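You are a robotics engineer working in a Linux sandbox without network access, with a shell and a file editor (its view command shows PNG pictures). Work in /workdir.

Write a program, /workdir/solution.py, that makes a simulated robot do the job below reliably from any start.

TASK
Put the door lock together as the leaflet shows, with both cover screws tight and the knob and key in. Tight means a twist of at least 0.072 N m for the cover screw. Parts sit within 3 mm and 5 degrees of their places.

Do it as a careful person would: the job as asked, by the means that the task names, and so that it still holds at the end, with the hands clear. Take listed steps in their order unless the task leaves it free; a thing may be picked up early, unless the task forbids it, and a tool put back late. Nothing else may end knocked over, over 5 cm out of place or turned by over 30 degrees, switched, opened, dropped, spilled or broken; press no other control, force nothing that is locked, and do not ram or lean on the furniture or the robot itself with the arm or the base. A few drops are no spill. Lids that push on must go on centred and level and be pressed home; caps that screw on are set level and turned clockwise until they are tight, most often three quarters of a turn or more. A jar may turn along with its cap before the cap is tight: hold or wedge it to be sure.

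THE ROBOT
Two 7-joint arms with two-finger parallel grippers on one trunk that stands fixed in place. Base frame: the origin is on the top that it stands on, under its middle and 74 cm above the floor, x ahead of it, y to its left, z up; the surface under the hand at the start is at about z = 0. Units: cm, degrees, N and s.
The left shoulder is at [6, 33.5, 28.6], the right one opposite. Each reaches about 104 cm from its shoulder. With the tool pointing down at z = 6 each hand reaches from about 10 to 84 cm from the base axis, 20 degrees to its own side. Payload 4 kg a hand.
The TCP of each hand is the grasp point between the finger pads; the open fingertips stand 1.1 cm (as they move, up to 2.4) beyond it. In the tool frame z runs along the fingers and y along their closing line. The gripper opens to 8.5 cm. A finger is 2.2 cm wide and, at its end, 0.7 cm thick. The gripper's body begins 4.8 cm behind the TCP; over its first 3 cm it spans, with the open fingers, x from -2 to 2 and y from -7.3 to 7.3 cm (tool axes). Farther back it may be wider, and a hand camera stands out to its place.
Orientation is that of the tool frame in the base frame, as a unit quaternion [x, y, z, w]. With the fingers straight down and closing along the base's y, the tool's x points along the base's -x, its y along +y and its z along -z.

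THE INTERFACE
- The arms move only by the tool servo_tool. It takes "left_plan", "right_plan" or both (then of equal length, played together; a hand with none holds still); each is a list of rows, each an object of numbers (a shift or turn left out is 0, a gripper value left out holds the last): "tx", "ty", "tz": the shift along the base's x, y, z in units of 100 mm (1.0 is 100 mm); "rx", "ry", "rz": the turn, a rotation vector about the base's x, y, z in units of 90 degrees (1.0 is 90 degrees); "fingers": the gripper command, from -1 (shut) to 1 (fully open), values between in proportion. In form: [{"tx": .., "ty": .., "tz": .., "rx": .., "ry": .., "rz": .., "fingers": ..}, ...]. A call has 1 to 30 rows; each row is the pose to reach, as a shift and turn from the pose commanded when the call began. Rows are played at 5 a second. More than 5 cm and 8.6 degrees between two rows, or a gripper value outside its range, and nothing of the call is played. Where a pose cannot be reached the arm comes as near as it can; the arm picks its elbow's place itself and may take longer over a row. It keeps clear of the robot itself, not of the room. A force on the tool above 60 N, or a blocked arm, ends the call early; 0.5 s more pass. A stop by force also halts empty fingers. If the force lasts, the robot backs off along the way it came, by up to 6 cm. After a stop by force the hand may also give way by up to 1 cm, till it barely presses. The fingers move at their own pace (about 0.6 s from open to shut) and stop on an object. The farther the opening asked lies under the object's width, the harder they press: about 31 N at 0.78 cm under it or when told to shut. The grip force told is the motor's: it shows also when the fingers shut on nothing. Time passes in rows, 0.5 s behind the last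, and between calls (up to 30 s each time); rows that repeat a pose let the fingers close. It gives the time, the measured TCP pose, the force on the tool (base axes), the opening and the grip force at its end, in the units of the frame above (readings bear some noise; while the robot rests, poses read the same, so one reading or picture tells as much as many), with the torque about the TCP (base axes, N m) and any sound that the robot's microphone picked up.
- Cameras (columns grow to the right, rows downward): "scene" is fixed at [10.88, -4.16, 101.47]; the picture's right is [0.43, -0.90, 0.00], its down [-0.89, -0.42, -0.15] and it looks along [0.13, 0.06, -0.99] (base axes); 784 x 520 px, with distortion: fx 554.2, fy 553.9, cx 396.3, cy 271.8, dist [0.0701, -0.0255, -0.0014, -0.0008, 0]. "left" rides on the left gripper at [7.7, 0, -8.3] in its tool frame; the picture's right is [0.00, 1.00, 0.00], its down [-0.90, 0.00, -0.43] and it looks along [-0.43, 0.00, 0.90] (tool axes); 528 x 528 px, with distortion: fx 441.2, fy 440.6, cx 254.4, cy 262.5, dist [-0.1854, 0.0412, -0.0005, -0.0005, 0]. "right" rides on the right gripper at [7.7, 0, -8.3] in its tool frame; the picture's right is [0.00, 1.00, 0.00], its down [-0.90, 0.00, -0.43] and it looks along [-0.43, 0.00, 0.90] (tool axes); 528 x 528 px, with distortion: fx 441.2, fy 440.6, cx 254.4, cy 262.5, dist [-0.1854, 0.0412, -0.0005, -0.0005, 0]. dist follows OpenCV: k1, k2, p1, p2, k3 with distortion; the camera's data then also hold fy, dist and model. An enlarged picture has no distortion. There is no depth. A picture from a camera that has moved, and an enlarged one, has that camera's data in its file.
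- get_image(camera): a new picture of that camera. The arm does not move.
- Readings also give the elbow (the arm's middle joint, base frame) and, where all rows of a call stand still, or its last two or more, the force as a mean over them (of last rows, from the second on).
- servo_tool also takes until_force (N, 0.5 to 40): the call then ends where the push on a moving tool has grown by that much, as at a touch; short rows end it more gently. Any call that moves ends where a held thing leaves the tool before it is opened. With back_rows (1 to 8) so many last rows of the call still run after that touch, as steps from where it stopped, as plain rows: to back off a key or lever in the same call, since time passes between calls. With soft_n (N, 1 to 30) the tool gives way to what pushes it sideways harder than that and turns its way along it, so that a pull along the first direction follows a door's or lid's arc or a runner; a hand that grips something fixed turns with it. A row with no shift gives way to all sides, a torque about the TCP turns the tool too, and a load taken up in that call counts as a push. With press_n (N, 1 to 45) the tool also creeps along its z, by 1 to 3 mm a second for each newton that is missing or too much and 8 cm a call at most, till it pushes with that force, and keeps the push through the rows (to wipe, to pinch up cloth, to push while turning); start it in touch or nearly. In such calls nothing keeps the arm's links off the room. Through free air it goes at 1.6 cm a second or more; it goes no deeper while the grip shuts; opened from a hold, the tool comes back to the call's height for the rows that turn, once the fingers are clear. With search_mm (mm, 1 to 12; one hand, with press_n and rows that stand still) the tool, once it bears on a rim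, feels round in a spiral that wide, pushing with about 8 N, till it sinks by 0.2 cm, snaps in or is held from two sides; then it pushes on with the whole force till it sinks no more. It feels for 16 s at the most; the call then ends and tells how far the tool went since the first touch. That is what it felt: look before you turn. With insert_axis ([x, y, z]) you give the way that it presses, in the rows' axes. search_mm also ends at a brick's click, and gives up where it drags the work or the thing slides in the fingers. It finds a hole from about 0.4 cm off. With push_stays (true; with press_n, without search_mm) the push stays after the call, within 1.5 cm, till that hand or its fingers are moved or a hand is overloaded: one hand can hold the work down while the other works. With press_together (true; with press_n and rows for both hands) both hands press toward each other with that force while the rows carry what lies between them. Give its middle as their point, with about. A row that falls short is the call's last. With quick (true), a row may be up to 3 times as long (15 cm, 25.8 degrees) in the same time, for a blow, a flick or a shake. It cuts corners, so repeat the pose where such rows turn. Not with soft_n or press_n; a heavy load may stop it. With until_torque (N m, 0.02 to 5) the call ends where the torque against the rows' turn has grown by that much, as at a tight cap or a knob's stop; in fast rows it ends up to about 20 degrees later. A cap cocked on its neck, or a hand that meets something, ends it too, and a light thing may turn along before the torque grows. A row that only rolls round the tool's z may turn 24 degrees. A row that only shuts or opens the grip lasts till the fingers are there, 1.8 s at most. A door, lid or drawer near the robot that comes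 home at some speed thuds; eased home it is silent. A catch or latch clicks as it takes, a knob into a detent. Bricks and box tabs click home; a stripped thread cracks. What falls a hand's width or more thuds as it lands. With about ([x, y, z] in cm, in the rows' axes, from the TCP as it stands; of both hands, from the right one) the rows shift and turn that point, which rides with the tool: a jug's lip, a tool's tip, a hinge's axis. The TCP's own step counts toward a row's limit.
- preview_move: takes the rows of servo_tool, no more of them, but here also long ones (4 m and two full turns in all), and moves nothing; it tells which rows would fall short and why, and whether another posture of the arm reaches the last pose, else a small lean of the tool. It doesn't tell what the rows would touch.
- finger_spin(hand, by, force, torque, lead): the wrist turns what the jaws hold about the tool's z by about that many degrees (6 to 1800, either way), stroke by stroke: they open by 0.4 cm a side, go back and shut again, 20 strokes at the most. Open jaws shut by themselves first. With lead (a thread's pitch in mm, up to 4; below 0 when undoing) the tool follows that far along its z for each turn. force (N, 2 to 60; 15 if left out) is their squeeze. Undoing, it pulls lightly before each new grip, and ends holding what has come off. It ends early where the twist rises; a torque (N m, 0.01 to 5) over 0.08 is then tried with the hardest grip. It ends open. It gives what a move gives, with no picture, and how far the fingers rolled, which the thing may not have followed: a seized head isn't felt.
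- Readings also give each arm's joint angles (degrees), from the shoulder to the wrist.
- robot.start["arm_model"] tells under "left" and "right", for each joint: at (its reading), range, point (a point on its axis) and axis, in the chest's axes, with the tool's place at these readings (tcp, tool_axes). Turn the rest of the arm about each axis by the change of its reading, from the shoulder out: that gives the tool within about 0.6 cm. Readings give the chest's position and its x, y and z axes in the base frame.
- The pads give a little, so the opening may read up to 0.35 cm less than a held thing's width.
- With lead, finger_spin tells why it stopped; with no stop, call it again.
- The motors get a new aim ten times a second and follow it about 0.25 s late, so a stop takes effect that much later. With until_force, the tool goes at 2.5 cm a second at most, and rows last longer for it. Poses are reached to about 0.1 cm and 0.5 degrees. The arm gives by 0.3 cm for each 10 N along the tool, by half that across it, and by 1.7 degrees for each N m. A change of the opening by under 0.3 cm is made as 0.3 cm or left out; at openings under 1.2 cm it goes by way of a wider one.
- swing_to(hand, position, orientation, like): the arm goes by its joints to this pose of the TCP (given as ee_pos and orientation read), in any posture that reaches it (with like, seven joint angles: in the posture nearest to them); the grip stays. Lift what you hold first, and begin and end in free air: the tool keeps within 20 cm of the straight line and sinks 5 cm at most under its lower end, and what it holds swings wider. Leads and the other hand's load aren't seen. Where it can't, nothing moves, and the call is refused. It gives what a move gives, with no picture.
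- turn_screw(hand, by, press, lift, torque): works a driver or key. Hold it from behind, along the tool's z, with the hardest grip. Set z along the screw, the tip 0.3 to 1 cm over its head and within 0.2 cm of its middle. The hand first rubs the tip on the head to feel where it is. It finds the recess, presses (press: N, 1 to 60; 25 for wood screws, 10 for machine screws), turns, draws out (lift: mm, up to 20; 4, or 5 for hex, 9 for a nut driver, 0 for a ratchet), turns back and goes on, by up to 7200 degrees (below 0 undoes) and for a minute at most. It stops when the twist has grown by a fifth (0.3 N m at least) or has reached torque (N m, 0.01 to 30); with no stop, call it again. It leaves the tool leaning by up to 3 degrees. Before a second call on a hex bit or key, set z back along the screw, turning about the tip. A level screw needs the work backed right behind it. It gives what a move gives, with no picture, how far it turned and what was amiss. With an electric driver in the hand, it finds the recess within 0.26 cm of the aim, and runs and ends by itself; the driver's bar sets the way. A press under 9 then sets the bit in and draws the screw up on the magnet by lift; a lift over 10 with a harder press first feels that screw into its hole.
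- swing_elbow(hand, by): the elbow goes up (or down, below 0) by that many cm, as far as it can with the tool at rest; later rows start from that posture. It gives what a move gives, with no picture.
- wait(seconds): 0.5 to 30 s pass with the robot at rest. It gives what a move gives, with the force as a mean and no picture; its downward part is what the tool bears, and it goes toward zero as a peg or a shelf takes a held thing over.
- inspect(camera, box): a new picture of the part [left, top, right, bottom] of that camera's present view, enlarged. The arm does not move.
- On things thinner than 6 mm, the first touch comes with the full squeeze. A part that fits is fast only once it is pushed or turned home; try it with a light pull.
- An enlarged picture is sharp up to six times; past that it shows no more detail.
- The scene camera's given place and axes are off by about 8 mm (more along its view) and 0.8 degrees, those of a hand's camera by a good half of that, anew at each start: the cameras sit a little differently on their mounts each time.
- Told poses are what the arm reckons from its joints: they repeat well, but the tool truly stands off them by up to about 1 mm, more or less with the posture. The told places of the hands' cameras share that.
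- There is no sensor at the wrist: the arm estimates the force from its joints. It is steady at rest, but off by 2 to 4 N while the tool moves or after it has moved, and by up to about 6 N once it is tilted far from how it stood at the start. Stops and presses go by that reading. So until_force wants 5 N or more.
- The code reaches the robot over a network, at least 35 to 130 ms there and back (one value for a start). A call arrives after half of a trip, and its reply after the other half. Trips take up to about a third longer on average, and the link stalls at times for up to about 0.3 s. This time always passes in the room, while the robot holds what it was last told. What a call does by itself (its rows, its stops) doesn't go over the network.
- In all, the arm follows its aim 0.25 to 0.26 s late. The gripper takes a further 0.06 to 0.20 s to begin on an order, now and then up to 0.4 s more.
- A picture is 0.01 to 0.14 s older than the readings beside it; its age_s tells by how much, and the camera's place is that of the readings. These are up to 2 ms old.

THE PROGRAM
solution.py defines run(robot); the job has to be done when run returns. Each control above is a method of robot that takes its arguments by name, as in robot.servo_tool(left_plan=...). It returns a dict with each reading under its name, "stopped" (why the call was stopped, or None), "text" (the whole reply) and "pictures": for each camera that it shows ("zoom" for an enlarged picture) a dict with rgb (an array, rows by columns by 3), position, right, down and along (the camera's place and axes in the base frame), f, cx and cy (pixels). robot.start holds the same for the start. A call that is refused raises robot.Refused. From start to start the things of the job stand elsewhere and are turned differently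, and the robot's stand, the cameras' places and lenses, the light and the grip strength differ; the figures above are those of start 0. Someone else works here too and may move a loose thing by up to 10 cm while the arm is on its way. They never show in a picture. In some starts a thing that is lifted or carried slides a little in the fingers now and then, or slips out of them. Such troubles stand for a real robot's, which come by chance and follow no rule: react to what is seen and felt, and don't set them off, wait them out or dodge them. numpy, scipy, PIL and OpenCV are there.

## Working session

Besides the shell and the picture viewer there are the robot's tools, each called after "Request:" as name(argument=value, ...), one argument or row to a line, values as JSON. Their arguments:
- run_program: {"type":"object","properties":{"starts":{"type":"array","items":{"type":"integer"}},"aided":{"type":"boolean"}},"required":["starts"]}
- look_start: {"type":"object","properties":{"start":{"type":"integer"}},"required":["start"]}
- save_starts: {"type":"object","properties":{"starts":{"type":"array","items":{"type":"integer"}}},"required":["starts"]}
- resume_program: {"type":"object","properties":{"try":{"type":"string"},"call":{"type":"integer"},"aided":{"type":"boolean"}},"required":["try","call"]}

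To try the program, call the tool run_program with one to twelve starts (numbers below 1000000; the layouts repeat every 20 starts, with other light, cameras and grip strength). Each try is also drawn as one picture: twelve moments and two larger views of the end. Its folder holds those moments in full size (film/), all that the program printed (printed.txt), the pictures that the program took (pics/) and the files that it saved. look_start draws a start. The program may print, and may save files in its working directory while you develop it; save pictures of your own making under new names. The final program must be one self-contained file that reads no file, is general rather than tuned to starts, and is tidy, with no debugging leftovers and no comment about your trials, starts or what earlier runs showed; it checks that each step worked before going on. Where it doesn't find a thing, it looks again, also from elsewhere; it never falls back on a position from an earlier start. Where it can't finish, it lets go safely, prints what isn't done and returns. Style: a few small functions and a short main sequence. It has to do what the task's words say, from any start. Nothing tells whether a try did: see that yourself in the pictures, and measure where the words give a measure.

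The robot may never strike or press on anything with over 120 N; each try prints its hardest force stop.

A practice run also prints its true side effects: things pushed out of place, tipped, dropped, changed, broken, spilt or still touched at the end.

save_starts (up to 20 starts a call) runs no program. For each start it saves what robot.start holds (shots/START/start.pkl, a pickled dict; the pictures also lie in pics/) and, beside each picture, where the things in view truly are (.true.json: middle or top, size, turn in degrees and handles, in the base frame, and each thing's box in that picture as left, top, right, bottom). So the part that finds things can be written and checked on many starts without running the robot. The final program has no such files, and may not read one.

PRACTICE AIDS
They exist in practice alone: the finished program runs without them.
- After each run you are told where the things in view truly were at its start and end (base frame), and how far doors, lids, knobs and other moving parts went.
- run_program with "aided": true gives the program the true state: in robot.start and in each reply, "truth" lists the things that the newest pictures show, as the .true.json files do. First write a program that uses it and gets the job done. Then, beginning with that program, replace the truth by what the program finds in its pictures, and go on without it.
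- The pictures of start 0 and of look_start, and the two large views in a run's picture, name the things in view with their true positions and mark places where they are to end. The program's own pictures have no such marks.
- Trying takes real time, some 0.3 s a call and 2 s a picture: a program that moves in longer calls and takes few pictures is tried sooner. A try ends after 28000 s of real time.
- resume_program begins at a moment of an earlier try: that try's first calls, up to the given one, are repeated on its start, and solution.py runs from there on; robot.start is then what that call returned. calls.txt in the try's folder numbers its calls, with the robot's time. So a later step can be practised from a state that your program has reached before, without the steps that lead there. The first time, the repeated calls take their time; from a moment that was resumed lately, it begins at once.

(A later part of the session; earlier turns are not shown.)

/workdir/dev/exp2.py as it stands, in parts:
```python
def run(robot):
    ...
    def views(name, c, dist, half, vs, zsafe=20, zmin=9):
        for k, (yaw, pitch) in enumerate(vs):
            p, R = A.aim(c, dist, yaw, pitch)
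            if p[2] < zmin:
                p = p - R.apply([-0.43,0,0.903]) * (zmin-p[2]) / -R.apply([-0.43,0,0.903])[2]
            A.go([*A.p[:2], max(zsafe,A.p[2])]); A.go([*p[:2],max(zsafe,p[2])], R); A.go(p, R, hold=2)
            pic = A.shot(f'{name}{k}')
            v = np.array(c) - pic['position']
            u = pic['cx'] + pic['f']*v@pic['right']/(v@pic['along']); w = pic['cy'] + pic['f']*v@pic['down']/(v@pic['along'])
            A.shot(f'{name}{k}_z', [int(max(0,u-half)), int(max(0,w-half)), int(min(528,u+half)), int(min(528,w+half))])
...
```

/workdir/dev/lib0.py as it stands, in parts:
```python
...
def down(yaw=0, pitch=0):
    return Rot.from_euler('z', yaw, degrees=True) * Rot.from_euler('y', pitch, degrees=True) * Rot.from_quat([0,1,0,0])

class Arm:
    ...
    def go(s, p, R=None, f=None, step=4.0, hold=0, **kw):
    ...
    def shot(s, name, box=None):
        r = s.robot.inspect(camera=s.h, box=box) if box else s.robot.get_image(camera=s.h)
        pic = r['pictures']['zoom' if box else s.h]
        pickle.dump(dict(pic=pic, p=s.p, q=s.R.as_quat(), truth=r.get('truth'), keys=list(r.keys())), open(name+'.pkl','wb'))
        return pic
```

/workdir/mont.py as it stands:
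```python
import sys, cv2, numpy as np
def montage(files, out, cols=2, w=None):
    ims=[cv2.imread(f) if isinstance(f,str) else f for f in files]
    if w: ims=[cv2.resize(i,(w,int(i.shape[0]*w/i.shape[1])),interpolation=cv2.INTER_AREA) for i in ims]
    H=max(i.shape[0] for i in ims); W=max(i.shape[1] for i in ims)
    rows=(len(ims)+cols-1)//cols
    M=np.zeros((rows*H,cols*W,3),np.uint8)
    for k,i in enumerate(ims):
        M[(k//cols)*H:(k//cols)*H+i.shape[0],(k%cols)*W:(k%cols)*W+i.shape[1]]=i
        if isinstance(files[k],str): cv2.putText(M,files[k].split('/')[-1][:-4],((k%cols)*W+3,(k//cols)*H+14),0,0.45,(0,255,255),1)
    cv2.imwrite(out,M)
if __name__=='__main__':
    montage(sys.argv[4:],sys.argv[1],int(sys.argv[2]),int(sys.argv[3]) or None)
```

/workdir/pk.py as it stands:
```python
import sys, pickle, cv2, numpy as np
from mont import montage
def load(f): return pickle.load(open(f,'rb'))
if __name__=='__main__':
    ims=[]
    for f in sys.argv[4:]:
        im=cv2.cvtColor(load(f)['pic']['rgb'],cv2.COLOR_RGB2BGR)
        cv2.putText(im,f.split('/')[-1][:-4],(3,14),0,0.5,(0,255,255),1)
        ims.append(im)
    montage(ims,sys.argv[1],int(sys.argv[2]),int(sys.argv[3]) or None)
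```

View /workdir/tmp/a.png

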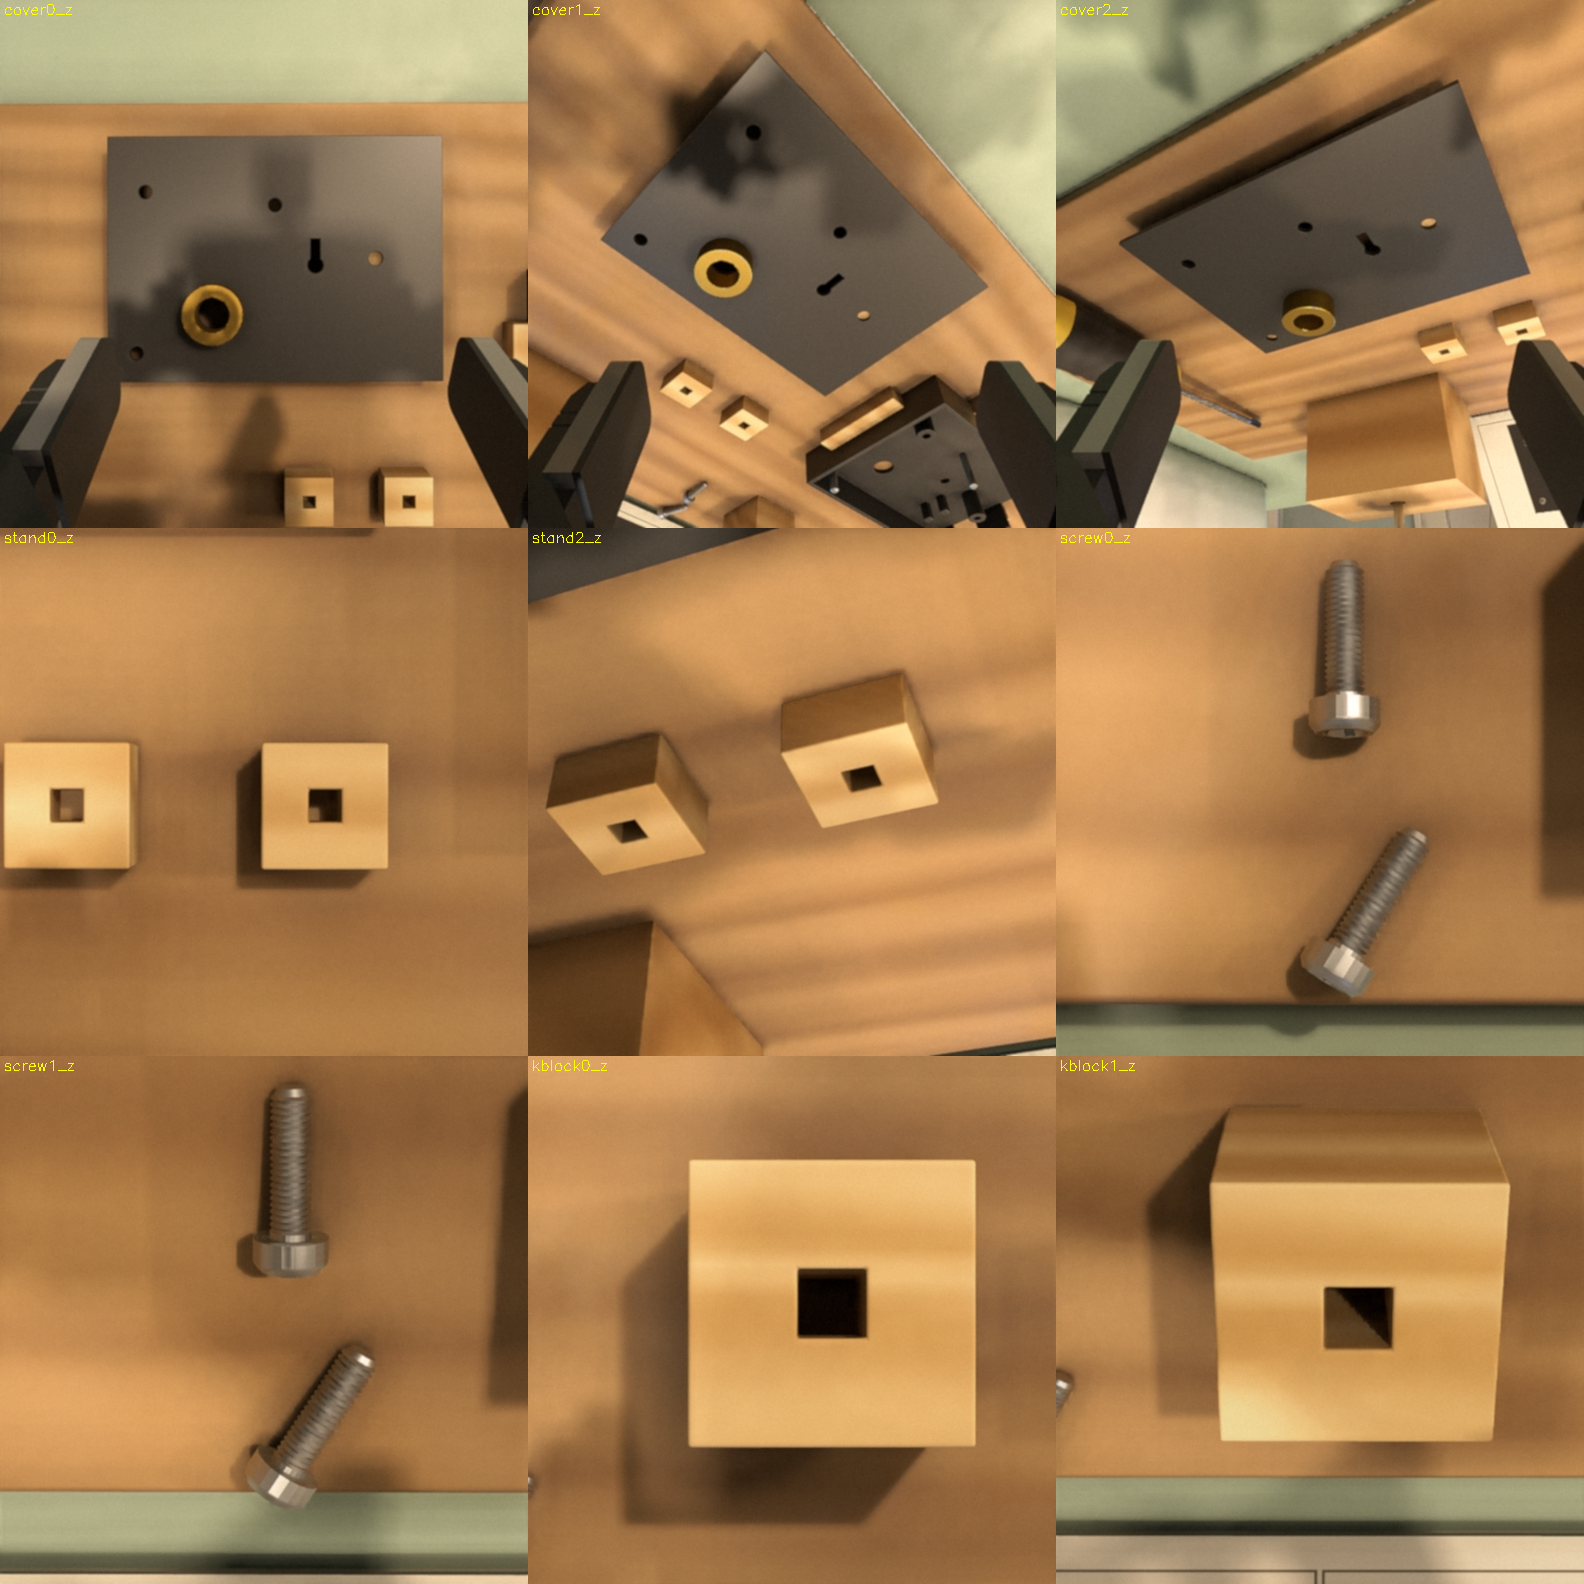

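View /workdir/tmp/b.png

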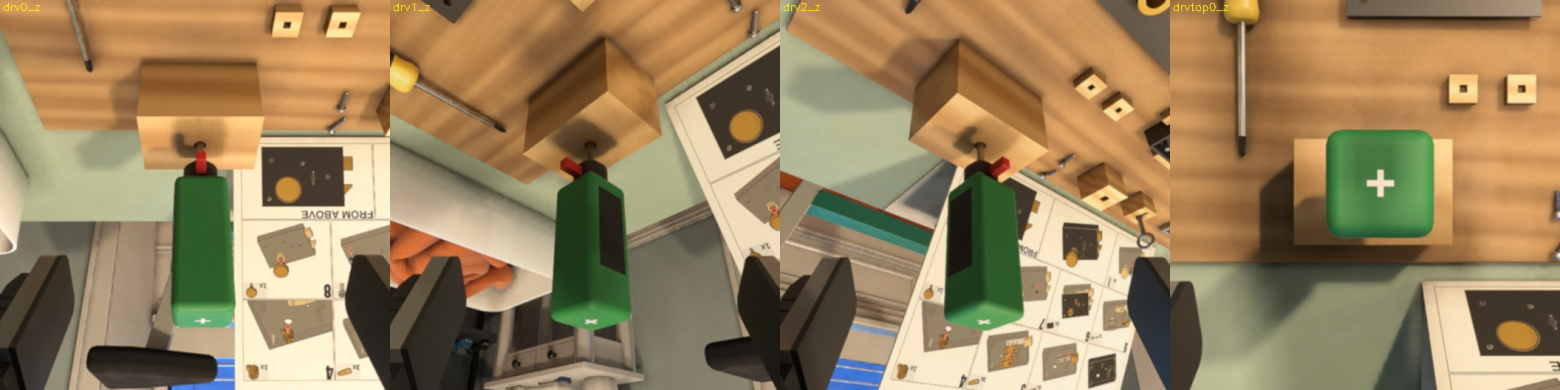

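```bash
cd /workdir; cat > dev/exp3.py <<'EOF'

def run(robot):
    L, Rr = Arm(robot,'left'), Arm(robot,'right')
    Rr.go([32,-25,38], down())
    # left gripper seen by the right camera
    R = down(90,-64.5)
    L.go([32,14,28], down())
    Rr.go([32,-12,38], down(90,-30)); Rr.go([32,-12,38], R, hold=2)
    L.r = Rr.r
    for k,(yaw,f) in enumerate([(0,1),(0,-1),(90,-1),(90,-0.5),(90,0),(90,0.5),(90,1)]):
        L.go([32,14,28], down(yaw), f=f, hold=5)
        Rr.r = L.r
        Rr.shot(f'g{k}')
        Rr.shot(f'g{k}_z', [20,0,508,488])
        pickle.dump({k:v for k,v in L.r.items() if k!='pictures'}, open(f'g{k}_r.pkl','wb'))
    Rr.go([32,-25,38], down(45,-30)); Rr.go([32,-40,38], down())
    L.r = Rr.r
    # small moves
    L.go([34,5,10], down(90), hold=2)
    for d in [(0.02,0,0)]*5+[(-0.02,0,0)]*5+[(0,0.02,0)]*5+[(0,-0.02,0)]*5+[(0,0,0.02)]*5+[(0,0,-0.02)]*5+[(0,0,0)]*3:
        row = dict(tx=d[0]/10,ty=d[1]/10,tz=d[2]/10)
        r = robot.servo_tool(left_plan=[row,row])
        print(d, r['left_ee_pos'], r['left_orientation'], r['left_ft_force'], r['t'])
    L.r = r
    print(r['text'])
    r = robot.preview_move(left_plan=[dict(rz=-1.0), dict(rz=-2.0), dict(rz=-2.5)])
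    print(r)
    r = robot.preview_move(left_plan=[dict(tx=-2.4,ty=-0.5), dict(tx=-2.4,ty=-0.5,tz=-0.7), dict(tx=-3.0,ty=-0.5,tz=-0.7)])
    print(r)
    r = robot.preview_move(left_plan=[dict(tx=0.3)])
    print(r)
    # the stand
    L.go([30,15,25], down(180,-30), hold=1)
    L.shot('pole0')
    L.go([25,0,25], down(180,-30), hold=1)
    L.shot('pole1')
    L.go([5,25,25], down(270,-30), hold=1)
    L.shot('pole2')
EOF
cat dev/lib0.py dev/exp3.py > solution.py
```

```text
(no output)
```

Request:
run_program(
  starts=[8],
  aided=true,
)

```text
start 8: the program ran to its end; ended at 71 s after 70 calls; force stops 0; side effects: none; picture: runs/006_start8/film.png
truly, at the start (base frame, cm): dead bolt middle [10.4, 0.8, 0.9], turned 125.0 degrees; lock lever middle [21.0, 26.2, 2.0], turned -90.0 degrees; lock lever middle [27.2, 26.2, 2.0], turned -90.0 degrees; lock lever middle [33.4, 26.2, 2.0], turned -90.0 degrees; latch follower middle [30.3, 14.3, 2.2], turned -153.0 degrees; spring latch middle [42.9, 24.4, 1.9], turned -70.0 degrees; lock cover middle [23.0, -26.0, 2.9], turned -90.0 degrees; door knob middle [41.6, 7.0, 4.8], turned -87.0 degrees; door key middle [42.7, -2.5, 4.8], turned -90.0 degrees; cover screw middle [38.2, -16.0, 1.3], turned 28.0 degrees; cover screw middle [32.1, -30.0, 1.3], turned -44.0 degrees; electric cross screwdriver middle [41.9, -31.5, 16.9], turned -90.0 degrees; way bar (green end pushed in: it drives in; red: o middle [41.4, -31.5, 11.8], slid to 0.5 (shut -0.5, open 0.5); electric cross screwdriver shaft middle [42.0, -31.5, 6.5], turned to -0.0 degrees (shut 0.0, open 360.0); tool block middle [42.0, -31.5, 4.5], turned -90.0 degrees; lock leaflet middle [58.7, -6.5, 13.3], turned -90.0 degrees
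truly, at the end (base frame, cm): dead bolt middle [10.4, 0.8, 0.9], turned 125.0 degrees; lock lever middle [21.0, 26.2, 2.0], turned -90.0 degrees; lock lever middle [27.2, 26.2, 2.0], turned -90.0 degrees; lock lever middle [33.4, 26.2, 2.0], turned -90.0 degrees; latch follower middle [30.3, 14.3, 2.2], turned -153.0 degrees; spring latch middle [42.9, 24.4, 1.9], turned -70.0 degrees; lock cover middle [23.0, -26.0, 2.9], turned -90.0 degrees; door knob middle [41.6, 7.0, 4.8], turned -87.0 degrees; door key middle [42.7, -2.5, 4.8], turned -90.0 degrees; cover screw middle [38.2, -16.0, 1.3], turned 28.0 degrees; cover screw middle [32.1, -30.0, 1.3], turned -44.0 degrees; electric cross screwdriver middle [41.9, -31.5, 16.9], turned -90.0 degrees; way bar (green end pushed in: it drives in; red: o middle [41.4, -31.5, 11.8], slid to 0.5 (shut -0.5, open 0.5); electric cross screwdriver shaft middle [42.0, -31.5, 6.5], turned to -0.0 degrees (shut 0.0, open 360.0); tool block middle [42.0, -31.5, 4.5], turned -90.0 degrees; cross screwdriver middle [29.0, -41.5, 2.5], turned 0.0 degrees
truly, parts that move: way bar (green end pushed in: it drives in; red: o slides from -5 (shut) to 5 (open) mm: 5 at the start, 5 to 5 on the way, 5 at the end; electric cross screwdriver shaft turns from 0 (shut) to 360 (open) degrees: -0 at the start, -0 to -0 on the way, -0 at the end
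, 'tilt': 0, 'foot_top_z': [0.0, 1.7]}, {'name': 'lock lever', 'centre': [21.0, 26.2, 2.0], 'size': [5.1, 2.2, 0.3], 'yaw': -90.0, 'tilt': 0, 'foot_top_z': [1.8, 2.1]}, {'name': 'lock lever', 'centre': [27.2, 26.2, 2.0], 'size': [5.1, 2.2, 0.3], 'yaw': -90.0, 'tilt': 0, 'foot_top_z': [1.8, 2.1]}, {'name': 'lock lever', 'centre': [33.4, 26.2, 2.0], 'size': [5.1, 2.2, 0.3], 'yaw': -90.0, 'tilt': 0, 'foot_top_z': [1.8, 2.1]}, {'name': 'latch follower', 'centre': [30.3, 14.3, 2.2], 'size': [1.9, 2.4, 2.4], 'yaw': -153.0, 'tilt': 0, 'foot_top_z': [1.0, 3.5]}, {'name': 'spring latch', 'centre': [42.9, 24.4, 1.9], 'size': [13.4, 3.8, 1.7], 'yaw': -70.0, 'tilt': 0, 'foot_top_z': [1.0, 2.7]}, {'name': 'lock cover', 'centre': [23.0, -26.0, 2.9], 'size': [15.0, 11.0, 1.4], 'yaw': -90.0, 'tilt': 0, 'foot_top_z': [2.2, 3.6]}, {'name': 'door knob', 'centre': [41.6, 7.0, 4.8], 'size': [4.8, 4.8, 7.6], 'yaw': -87.0, 'tilt': 0, 'foot_top_z': [1.0, 8.6]}, {'name': 'door key', 'centre': [42.7, -2.5, 4.8], 'size': [0.9, 2.5, 7.3], 'yaw': -90.0, 'tilt': 0, 'foot_top_z': [1.2, 8.5]}, {'name': 'cover screw', 'centre': [38.2, -16.0, 1.3], 'size': [0.9, 0.9, 2.2], 'yaw': 28.0, 'tilt': 82, 'foot_top_z': [0.6, 2.0]}, {'name': 'cover screw', 'centre': [32.1, -30.0, 1.3], 'size': [0.9, 0.9, 2.2], 'yaw': -44.0, 'tilt': 82, 'foot_top_z': [0.6, 2.0]}, {'name': 'lock work board', 'centre': [31.5, -6.5, 2.3], 'size': [84.0, 32.0, 4.6], 'yaw': -90.0, 'tilt': 0, 'foot_top_z': [0.0, 4.6]}, {'name': 'lock case', 'centre': [29.0, -6.5, 2.5], 'size': [15.0, 11.0, 2.9], 'yaw': -90.0, 'tilt': 0, 'foot_top_z': [1.0, 3.9]}, {'name': 'electric cross screwdriver', 'centre': [41.9, -31.5, 16.9], 'size': [4.2, 4.2, 13.4], 'yaw': -90.0, 'tilt': 0, 'foot_top_z': [10.2, 23.6]}, {'name': 'lock leaflet', 'centre': [58.7, -6.5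, 13.3], 'size': [42.0, 19.3, 26.5], 'yaw': -90.0, 'tilt': 0, 'foot_top_z': [0.0, 26.5]}, {'name': 'way bar (green end pushed in: it drives in; red: o', 'centre': [41.4, -31.5, 11.8], 'moves': 'slides', 'axis': [-1.0, 0.0, -0.01], 'now': 0.5, 'shut_open': [-0.5, 0.5]}], 'pictures': {}}
left go [30 15 25] err [-0.02  0.02 -0.02] [ 0.3 -0.2 -0.2] F [1.4, -0.5, -1.6] w 8.48 None q [30.1, 22.5, 8.3, 97.5, -14.1, 88.7, -17.8]
left go [25  0 25] err [0.09 0.03 0.02] [0.1 0.2 0.1] F [2.0, 0.1, 0.9] w 8.48 None q [45.2, 27.6, 2.2, 89.0, -21.0, 86.5, -37.2]
left go [ 5 25 25] err [-4.67  5.71  0.03] [-0.  -0.1 20.4] F [0.2, -0.3, -1.2] w 8.48 None q [27.2, -28.9, 15.6, 144.4, -23.9, 69.3, -73.6]
```

```bash
cd /workdir; R=runs/006_start8; sed -n 14,50p $R/printed.txt | cut -c1-130; grep -a "^{" $R/printed.txt | sed "s/'truth'.*//" | cut -c1-700;  python3 pk.py tmp/a.png 3 0 $R/g{0,1,2,4,6}_z.pkl $R/pole1.pkl
```

```text
left go [34  5 10] err [ 0.   -0.02 -0.01] [0.  0.2 0.1] F [0.5, 1.0, 2.8] w 8.48 None q [36.0, 29.2, -12.2, 112.9, 9.7, 38.8, 35.
(0.02, 0, 0) [34.0, 5.01, 10.02] [-0.706, 0.708, -0.001, 0.001] [0.5, 1.1, 2.8] 32.2
(0.02, 0, 0) [34.0, 5.01, 10.02] [-0.706, 0.708, -0.001, 0.001] [0.6, 1.0, 2.8] 33.1
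(0.02, 0, 0) [34.06, 5.01, 10.01] [-0.706, 0.708, -0.001, 0.001] [-1.4, -0.4, 1.5] 34.1
(0.02, 0, 0) [34.07, 5.01, 10.02] [-0.706, 0.708, -0.001, 0.001] [-1.4, -0.3, 1.5] 35.0
(0.02, 0, 0) [34.07, 5.01, 10.02] [-0.706, 0.708, -0.001, 0.001] [-1.3, -0.2, 1.5] 36.0
(-0.02, 0, 0) [34.07, 5.01, 10.02] [-0.706, 0.708, -0.001, 0.001] [-1.4, -0.3, 1.5] 37.0
(-0.02, 0, 0) [34.07, 5.01, 10.02] [-0.706, 0.708, -0.001, 0.001] [-1.4, -0.3, 1.5] 38.0
(-0.02, 0, 0) [34.07, 5.01, 10.02] [-0.706, 0.708, -0.001, 0.001] [-1.4, -0.3, 1.5] 39.0
(-0.02, 0, 0) [34.07, 5.01, 10.02] [-0.706, 0.708, -0.001, 0.001] [-1.3, -0.3, 1.5] 39.9
(-0.02, 0, 0) [34.07, 5.01, 10.02] [-0.706, 0.708, -0.001, 0.001] [-1.4, -0.3, 1.5] 40.9
(0, 0.02, 0) [34.07, 5.01, 10.02] [-0.706, 0.708, -0.001, 0.001] [-1.3, -0.3, 1.5] 41.8
(0, 0.02, 0) [34.07, 5.01, 10.02] [-0.706, 0.708, -0.001, 0.001] [-1.4, -0.3, 1.5] 42.8
(0, 0.02, 0) [33.99, 5.06, 10.03] [-0.706, 0.708, -0.001, 0.001] [0.1, -1.6, 1.8] 43.8
(0, 0.02, 0) [33.99, 5.05, 10.02] [-0.706, 0.708, -0.001, 0.001] [0.1, -1.6, 1.8] 44.7
(0, 0.02, 0) [34.03, 5.16, 10.01] [-0.706, 0.708, -0.001, 0.001] [-0.9, -2.8, 1.1] 45.7
(0, -0.02, 0) [34.03, 5.15, 10.01] [-0.706, 0.708, -0.001, 0.001] [-0.8, -2.7, 1.1] 46.6
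(0, -0.02, 0) [33.98, 5.08, 10.03] [-0.706, 0.708, -0.001, 0.001] [-0.7, -2.1, 0.1] 47.6
(0, -0.02, 0) [33.99, 5.09, 10.03] [-0.706, 0.708, -0.001, 0.001] [-0.7, -2.1, 0.1] 48.5
(0, -0.02, 0) [34.03, 5.05, 10.02] [-0.706, 0.708, -0.001, 0.001] [0.3, -0.2, 0.9] 49.5
(0, -0.02, 0) [34.04, 5.04, 10.03] [-0.706, 0.708, -0.001, 0.001] [0.2, -0.2, 0.9] 50.4
(0, 0, 0.02) [34.03, 5.04, 10.02] [-0.706, 0.708, -0.001, 0.001] [0.3, -0.1, 0.9] 51.4
(0, 0, 0.02) [34.03, 5.04, 10.03] [-0.706, 0.708, -0.001, 0.001] [0.2, -0.1, 1.0] 52.4
(0, 0, 0.02) [34.03, 5.04, 10.03] [-0.706, 0.708, -0.001, 0.001] [0.2, -0.1, 1.0] 53.3
(0, 0, 0.02) [34.07, 5.04, 10.12] [-0.706, 0.708, -0.001, 0.001] [-0.5, -0.2, -0.1] 54.3
(0, 0, 0.02) [34.06, 5.04, 10.11] [-0.706, 0.708, -0.001, 0.001] [-0.5, -0.2, -0.1] 55.2
(0, 0, -0.02) [34.06, 5.04, 10.11] [-0.706, 0.708, -0.001, 0.001] [-0.5, -0.2, -0.1] 56.2
(0, 0, -0.02) [34.06, 5.04, 10.11] [-0.706, 0.708, -0.001, 0.001] [-0.5, -0.2, -0.1] 57.1
(0, 0, -0.02) [34.06, 5.04, 10.11] [-0.706, 0.708, -0.001, 0.001] [-0.5, -0.2, 0.0] 58.1
(0, 0, -0.02) [34.03, 5.05, 10.01] [-0.706, 0.708, -0.001, 0.001] [0.0, -0.8, 0.9] 59.1
(0, 0, -0.02) [34.03, 5.04, 10.02] [-0.706, 0.708, -0.001, 0.001] [0.1, -0.9, 0.9] 60.1
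(0, 0, 0) [34.03, 5.04, 10.02] [-0.706, 0.708, -0.001, 0.001] [0.0, -0.8, 0.9] 61.0
(0, 0, 0) [34.03, 5.04, 10.02] [-0.706, 0.708, -0.001, 0.001] [0.1, -0.8, 0.9] 62.0
(0, 0, 0) [34.03, 5.04, 10.02] [-0.706, 0.708, -0.001, 0.001] [0.0, -0.8, 0.9] 63.0
t: 63.0
left_ee_pos: [34.03, 5.04, 10.02]
left_orientation: [-0.706, 0.708, -0.001, 0.001]
{'stopped': None, 'text': 'left hand would fall short: row 3 (row 3: joint 6, 7 at its end (1 is at the shoulder); short by 0.1 cm and 20.0 degrees; another posture of the arm reaches the last pose)', 'left hand would fall short': 'row 3 (row 3: joint 6, 7 at its end (1 is at the shoulder); short by 0.1 cm and 20.0 degrees; another posture of the arm reaches the last pose)', 
{'stopped': None, 'text': "left hand would fall short: row 2, 3 (row 2: the arm would meet the robot's body; short by 3.1 cm and 0.0 degrees; no clear posture reaches the last pose from here)", 'left hand would fall short': "row 2, 3 (row 2: the arm would meet the robot's body; short by 3.1 cm and 0.0 degrees; no clear posture reaches the last pose from here)", 
{'stopped': None, 'text': 'every row is in reach', 'every row is in reach': '', 
```

View /workdir/tmp/a.png

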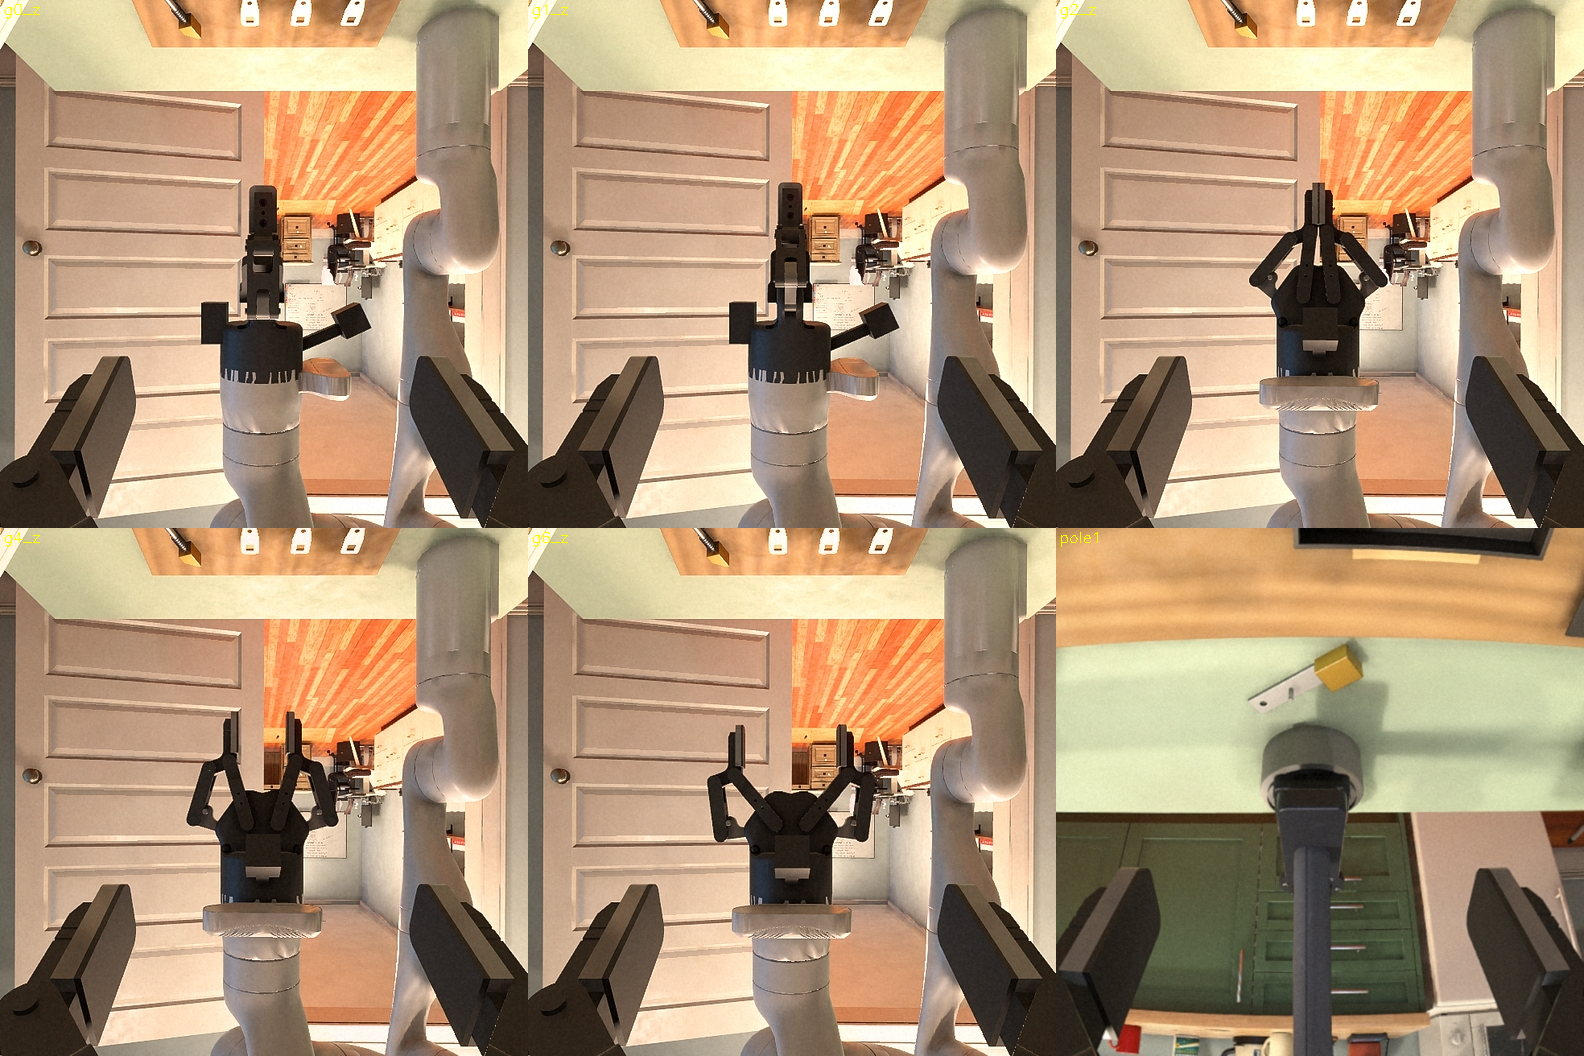

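```bash
cd /workdir; cat > rect.py <<'EOF'
import pickle, cv2, numpy as np
def proj(pic, P):
    v = np.asarray(P) - pic['position']
    x = v@pic['right']; y = v@pic['down']; z = v@pic['along']
    x = x/z; y = y/z
    if 'dist' in pic:
        k1,k2,p1,p2,k3 = pic['dist']; r2 = x*x+y*y; g = 1+k1*r2+k2*r2**2
        x,y = x*g+2*p1*x*y+p2*(r2+2*x*x), y*g+p1*(r2+2*y*y)+2*p2*x*y
    return np.stack([pic['f']*x+pic['cx'], pic.get('fy',pic['f'])*y+pic['cy']],-1)
def rect(pic, o, a, b, ra, rb, s=60, grid=0.5):
    A = np.arange(ra[0]*s, ra[1]*s)/s; B = np.arange(rb[0]*s, rb[1]*s)/s
    P = np.array(o)+A[None,:,None]*np.array(a)+B[:,None,None]*np.array(b)
    uv = proj(pic,P).astype(np.float32)
    im = cv2.remap(cv2.cvtColor(pic['rgb'],cv2.COLOR_RGB2BGR), uv[...,0], uv[...,1], cv2.INTER_LINEAR)
    ov = im.copy()
    for t in np.arange(np.ceil(ra[0]),ra[1],1):
        u=int(round((t-ra[0])*s)); cv2.line(ov,(u,0),(u,im.shape[0]),(255,255,0),1); cv2.putText(im,f'{t:g}',(u+2,12),0,0.4,(255,0,0),1); cv2.putText(ov,f'{t:g}',(u+2,12),0,0.4,(255,0,0),1)
    for t in np.arange(np.ceil(rb[0]),rb[1],1):
        u=int(round((t-rb[0])*s)); cv2.line(ov,(0,u),(im.shape[1],u),(255,255,0),1); cv2.putText(im,f'{t:g}',(2,u-2),0,0.4,(255,0,0),1); cv2.putText(ov,f'{t:g}',(2,u-2),0,0.4,(255,0,0),1)
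    return cv2.addWeighted(im,0.65,ov,0.35,0)
def load(f): return pickle.load(open(f,'rb'))
EOF
python3 -c "
from rect import *
from mont import montage
R='runs/006_start8/'
ims=[]
for k,a,b in [(1,(-1,0,0),(0,0,-1)),(2,(1,0,0),(0,0,-1)),(6,(1,0,0),(0,0,-1))]:
    d=load(R+f'g{k}_z.pkl'); r=load(R+f'g{k}_r.pkl'); print(r['left_ee_pos'], r['left_grip_width'])
    ims.append(rect(d['pic'],r['left_ee_pos'],a,b,(-8,11),(-19,4),s=28))
montage(ims,'tmp/a.png',3)
for k in range(7):
    r=load(R+f'g{k}_r.pkl'); print(r['left_grip_width'], r['left_grasp_force'])
"
```

```text
[32.02, 13.98, 27.99] 0.0
[31.99, 14.01, 28.03] 0.0
[31.94, 13.97, 28.0] 8.48
8.52 0.0
0.0 21.7
0.0 22.1
2.07 0.1
4.28 0.1
6.39 0.1
8.48 0.0
```

View /workdir/tmp/a.png

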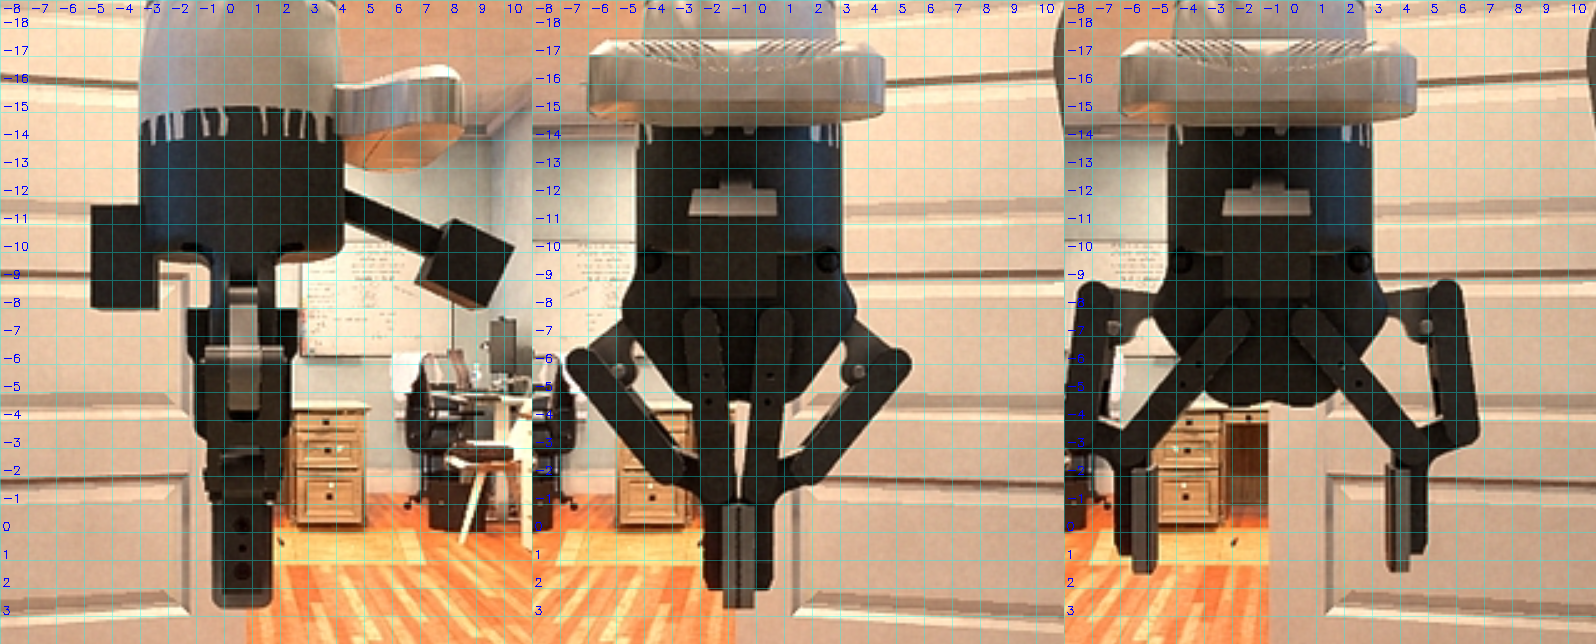

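```bash
cd /workdir; python3 -c "
from rect import *
from mont import montage
R='runs/004_start2/'
def ax(yaw):
    t=np.radians(yaw+90); return (-np.sin(t),np.cos(t),0),(np.cos(t),np.sin(t),0)
a,b=ax(-90)
i1=rect(load(R+'case0.pkl')['pic'],(34,-1.5,3.4),a,b,(-8.5,9.5),(-6.5,6.5),s=43)
i2=rect(load('runs/005_start2/cover0_z.pkl')['pic'],(28,-21,2.4),a,b,(-8.5,9.5),(-6.5,6.5),s=43)
i3=rect(load(R+'latch0_z.pkl')['pic'],(47.5,18.5,2.2),a,b,(-7.5,7.5),(-2.5,2.5),s=51.6)
a2,b2=ax(-130)
i4=rect(load(R+'bolt0_z.pkl')['pic'],(25.6,14.7,1.3),a2,b2,(-7.5,7.5),(-2.5,2.5),s=51.6)
i5=rect(load(R+'lever0_z.pkl')['pic'],(32.2,31.2,2.1),a,b,(-3.5,3.5),(-1.5,1.5),s=110.6)
a2,b2=ax(-110)
i6=rect(load(R+'foll0_z.pkl')['pic'],(47.8,29.4,3.45),a2,b2,(-3.5,3.5),(-1.5,1.5),s=110.6)
W=774
f=lambda i: cv2.resize(i,(W,i.shape[0]))
cv2.imwrite('tmp/a.png',np.vstack([np.hstack([f(i1),f(i2)]),np.hstack([f(i3),f(i4)]),np.hstack([f(i5),f(i6)])]))
"
```

```text
(no output)
```

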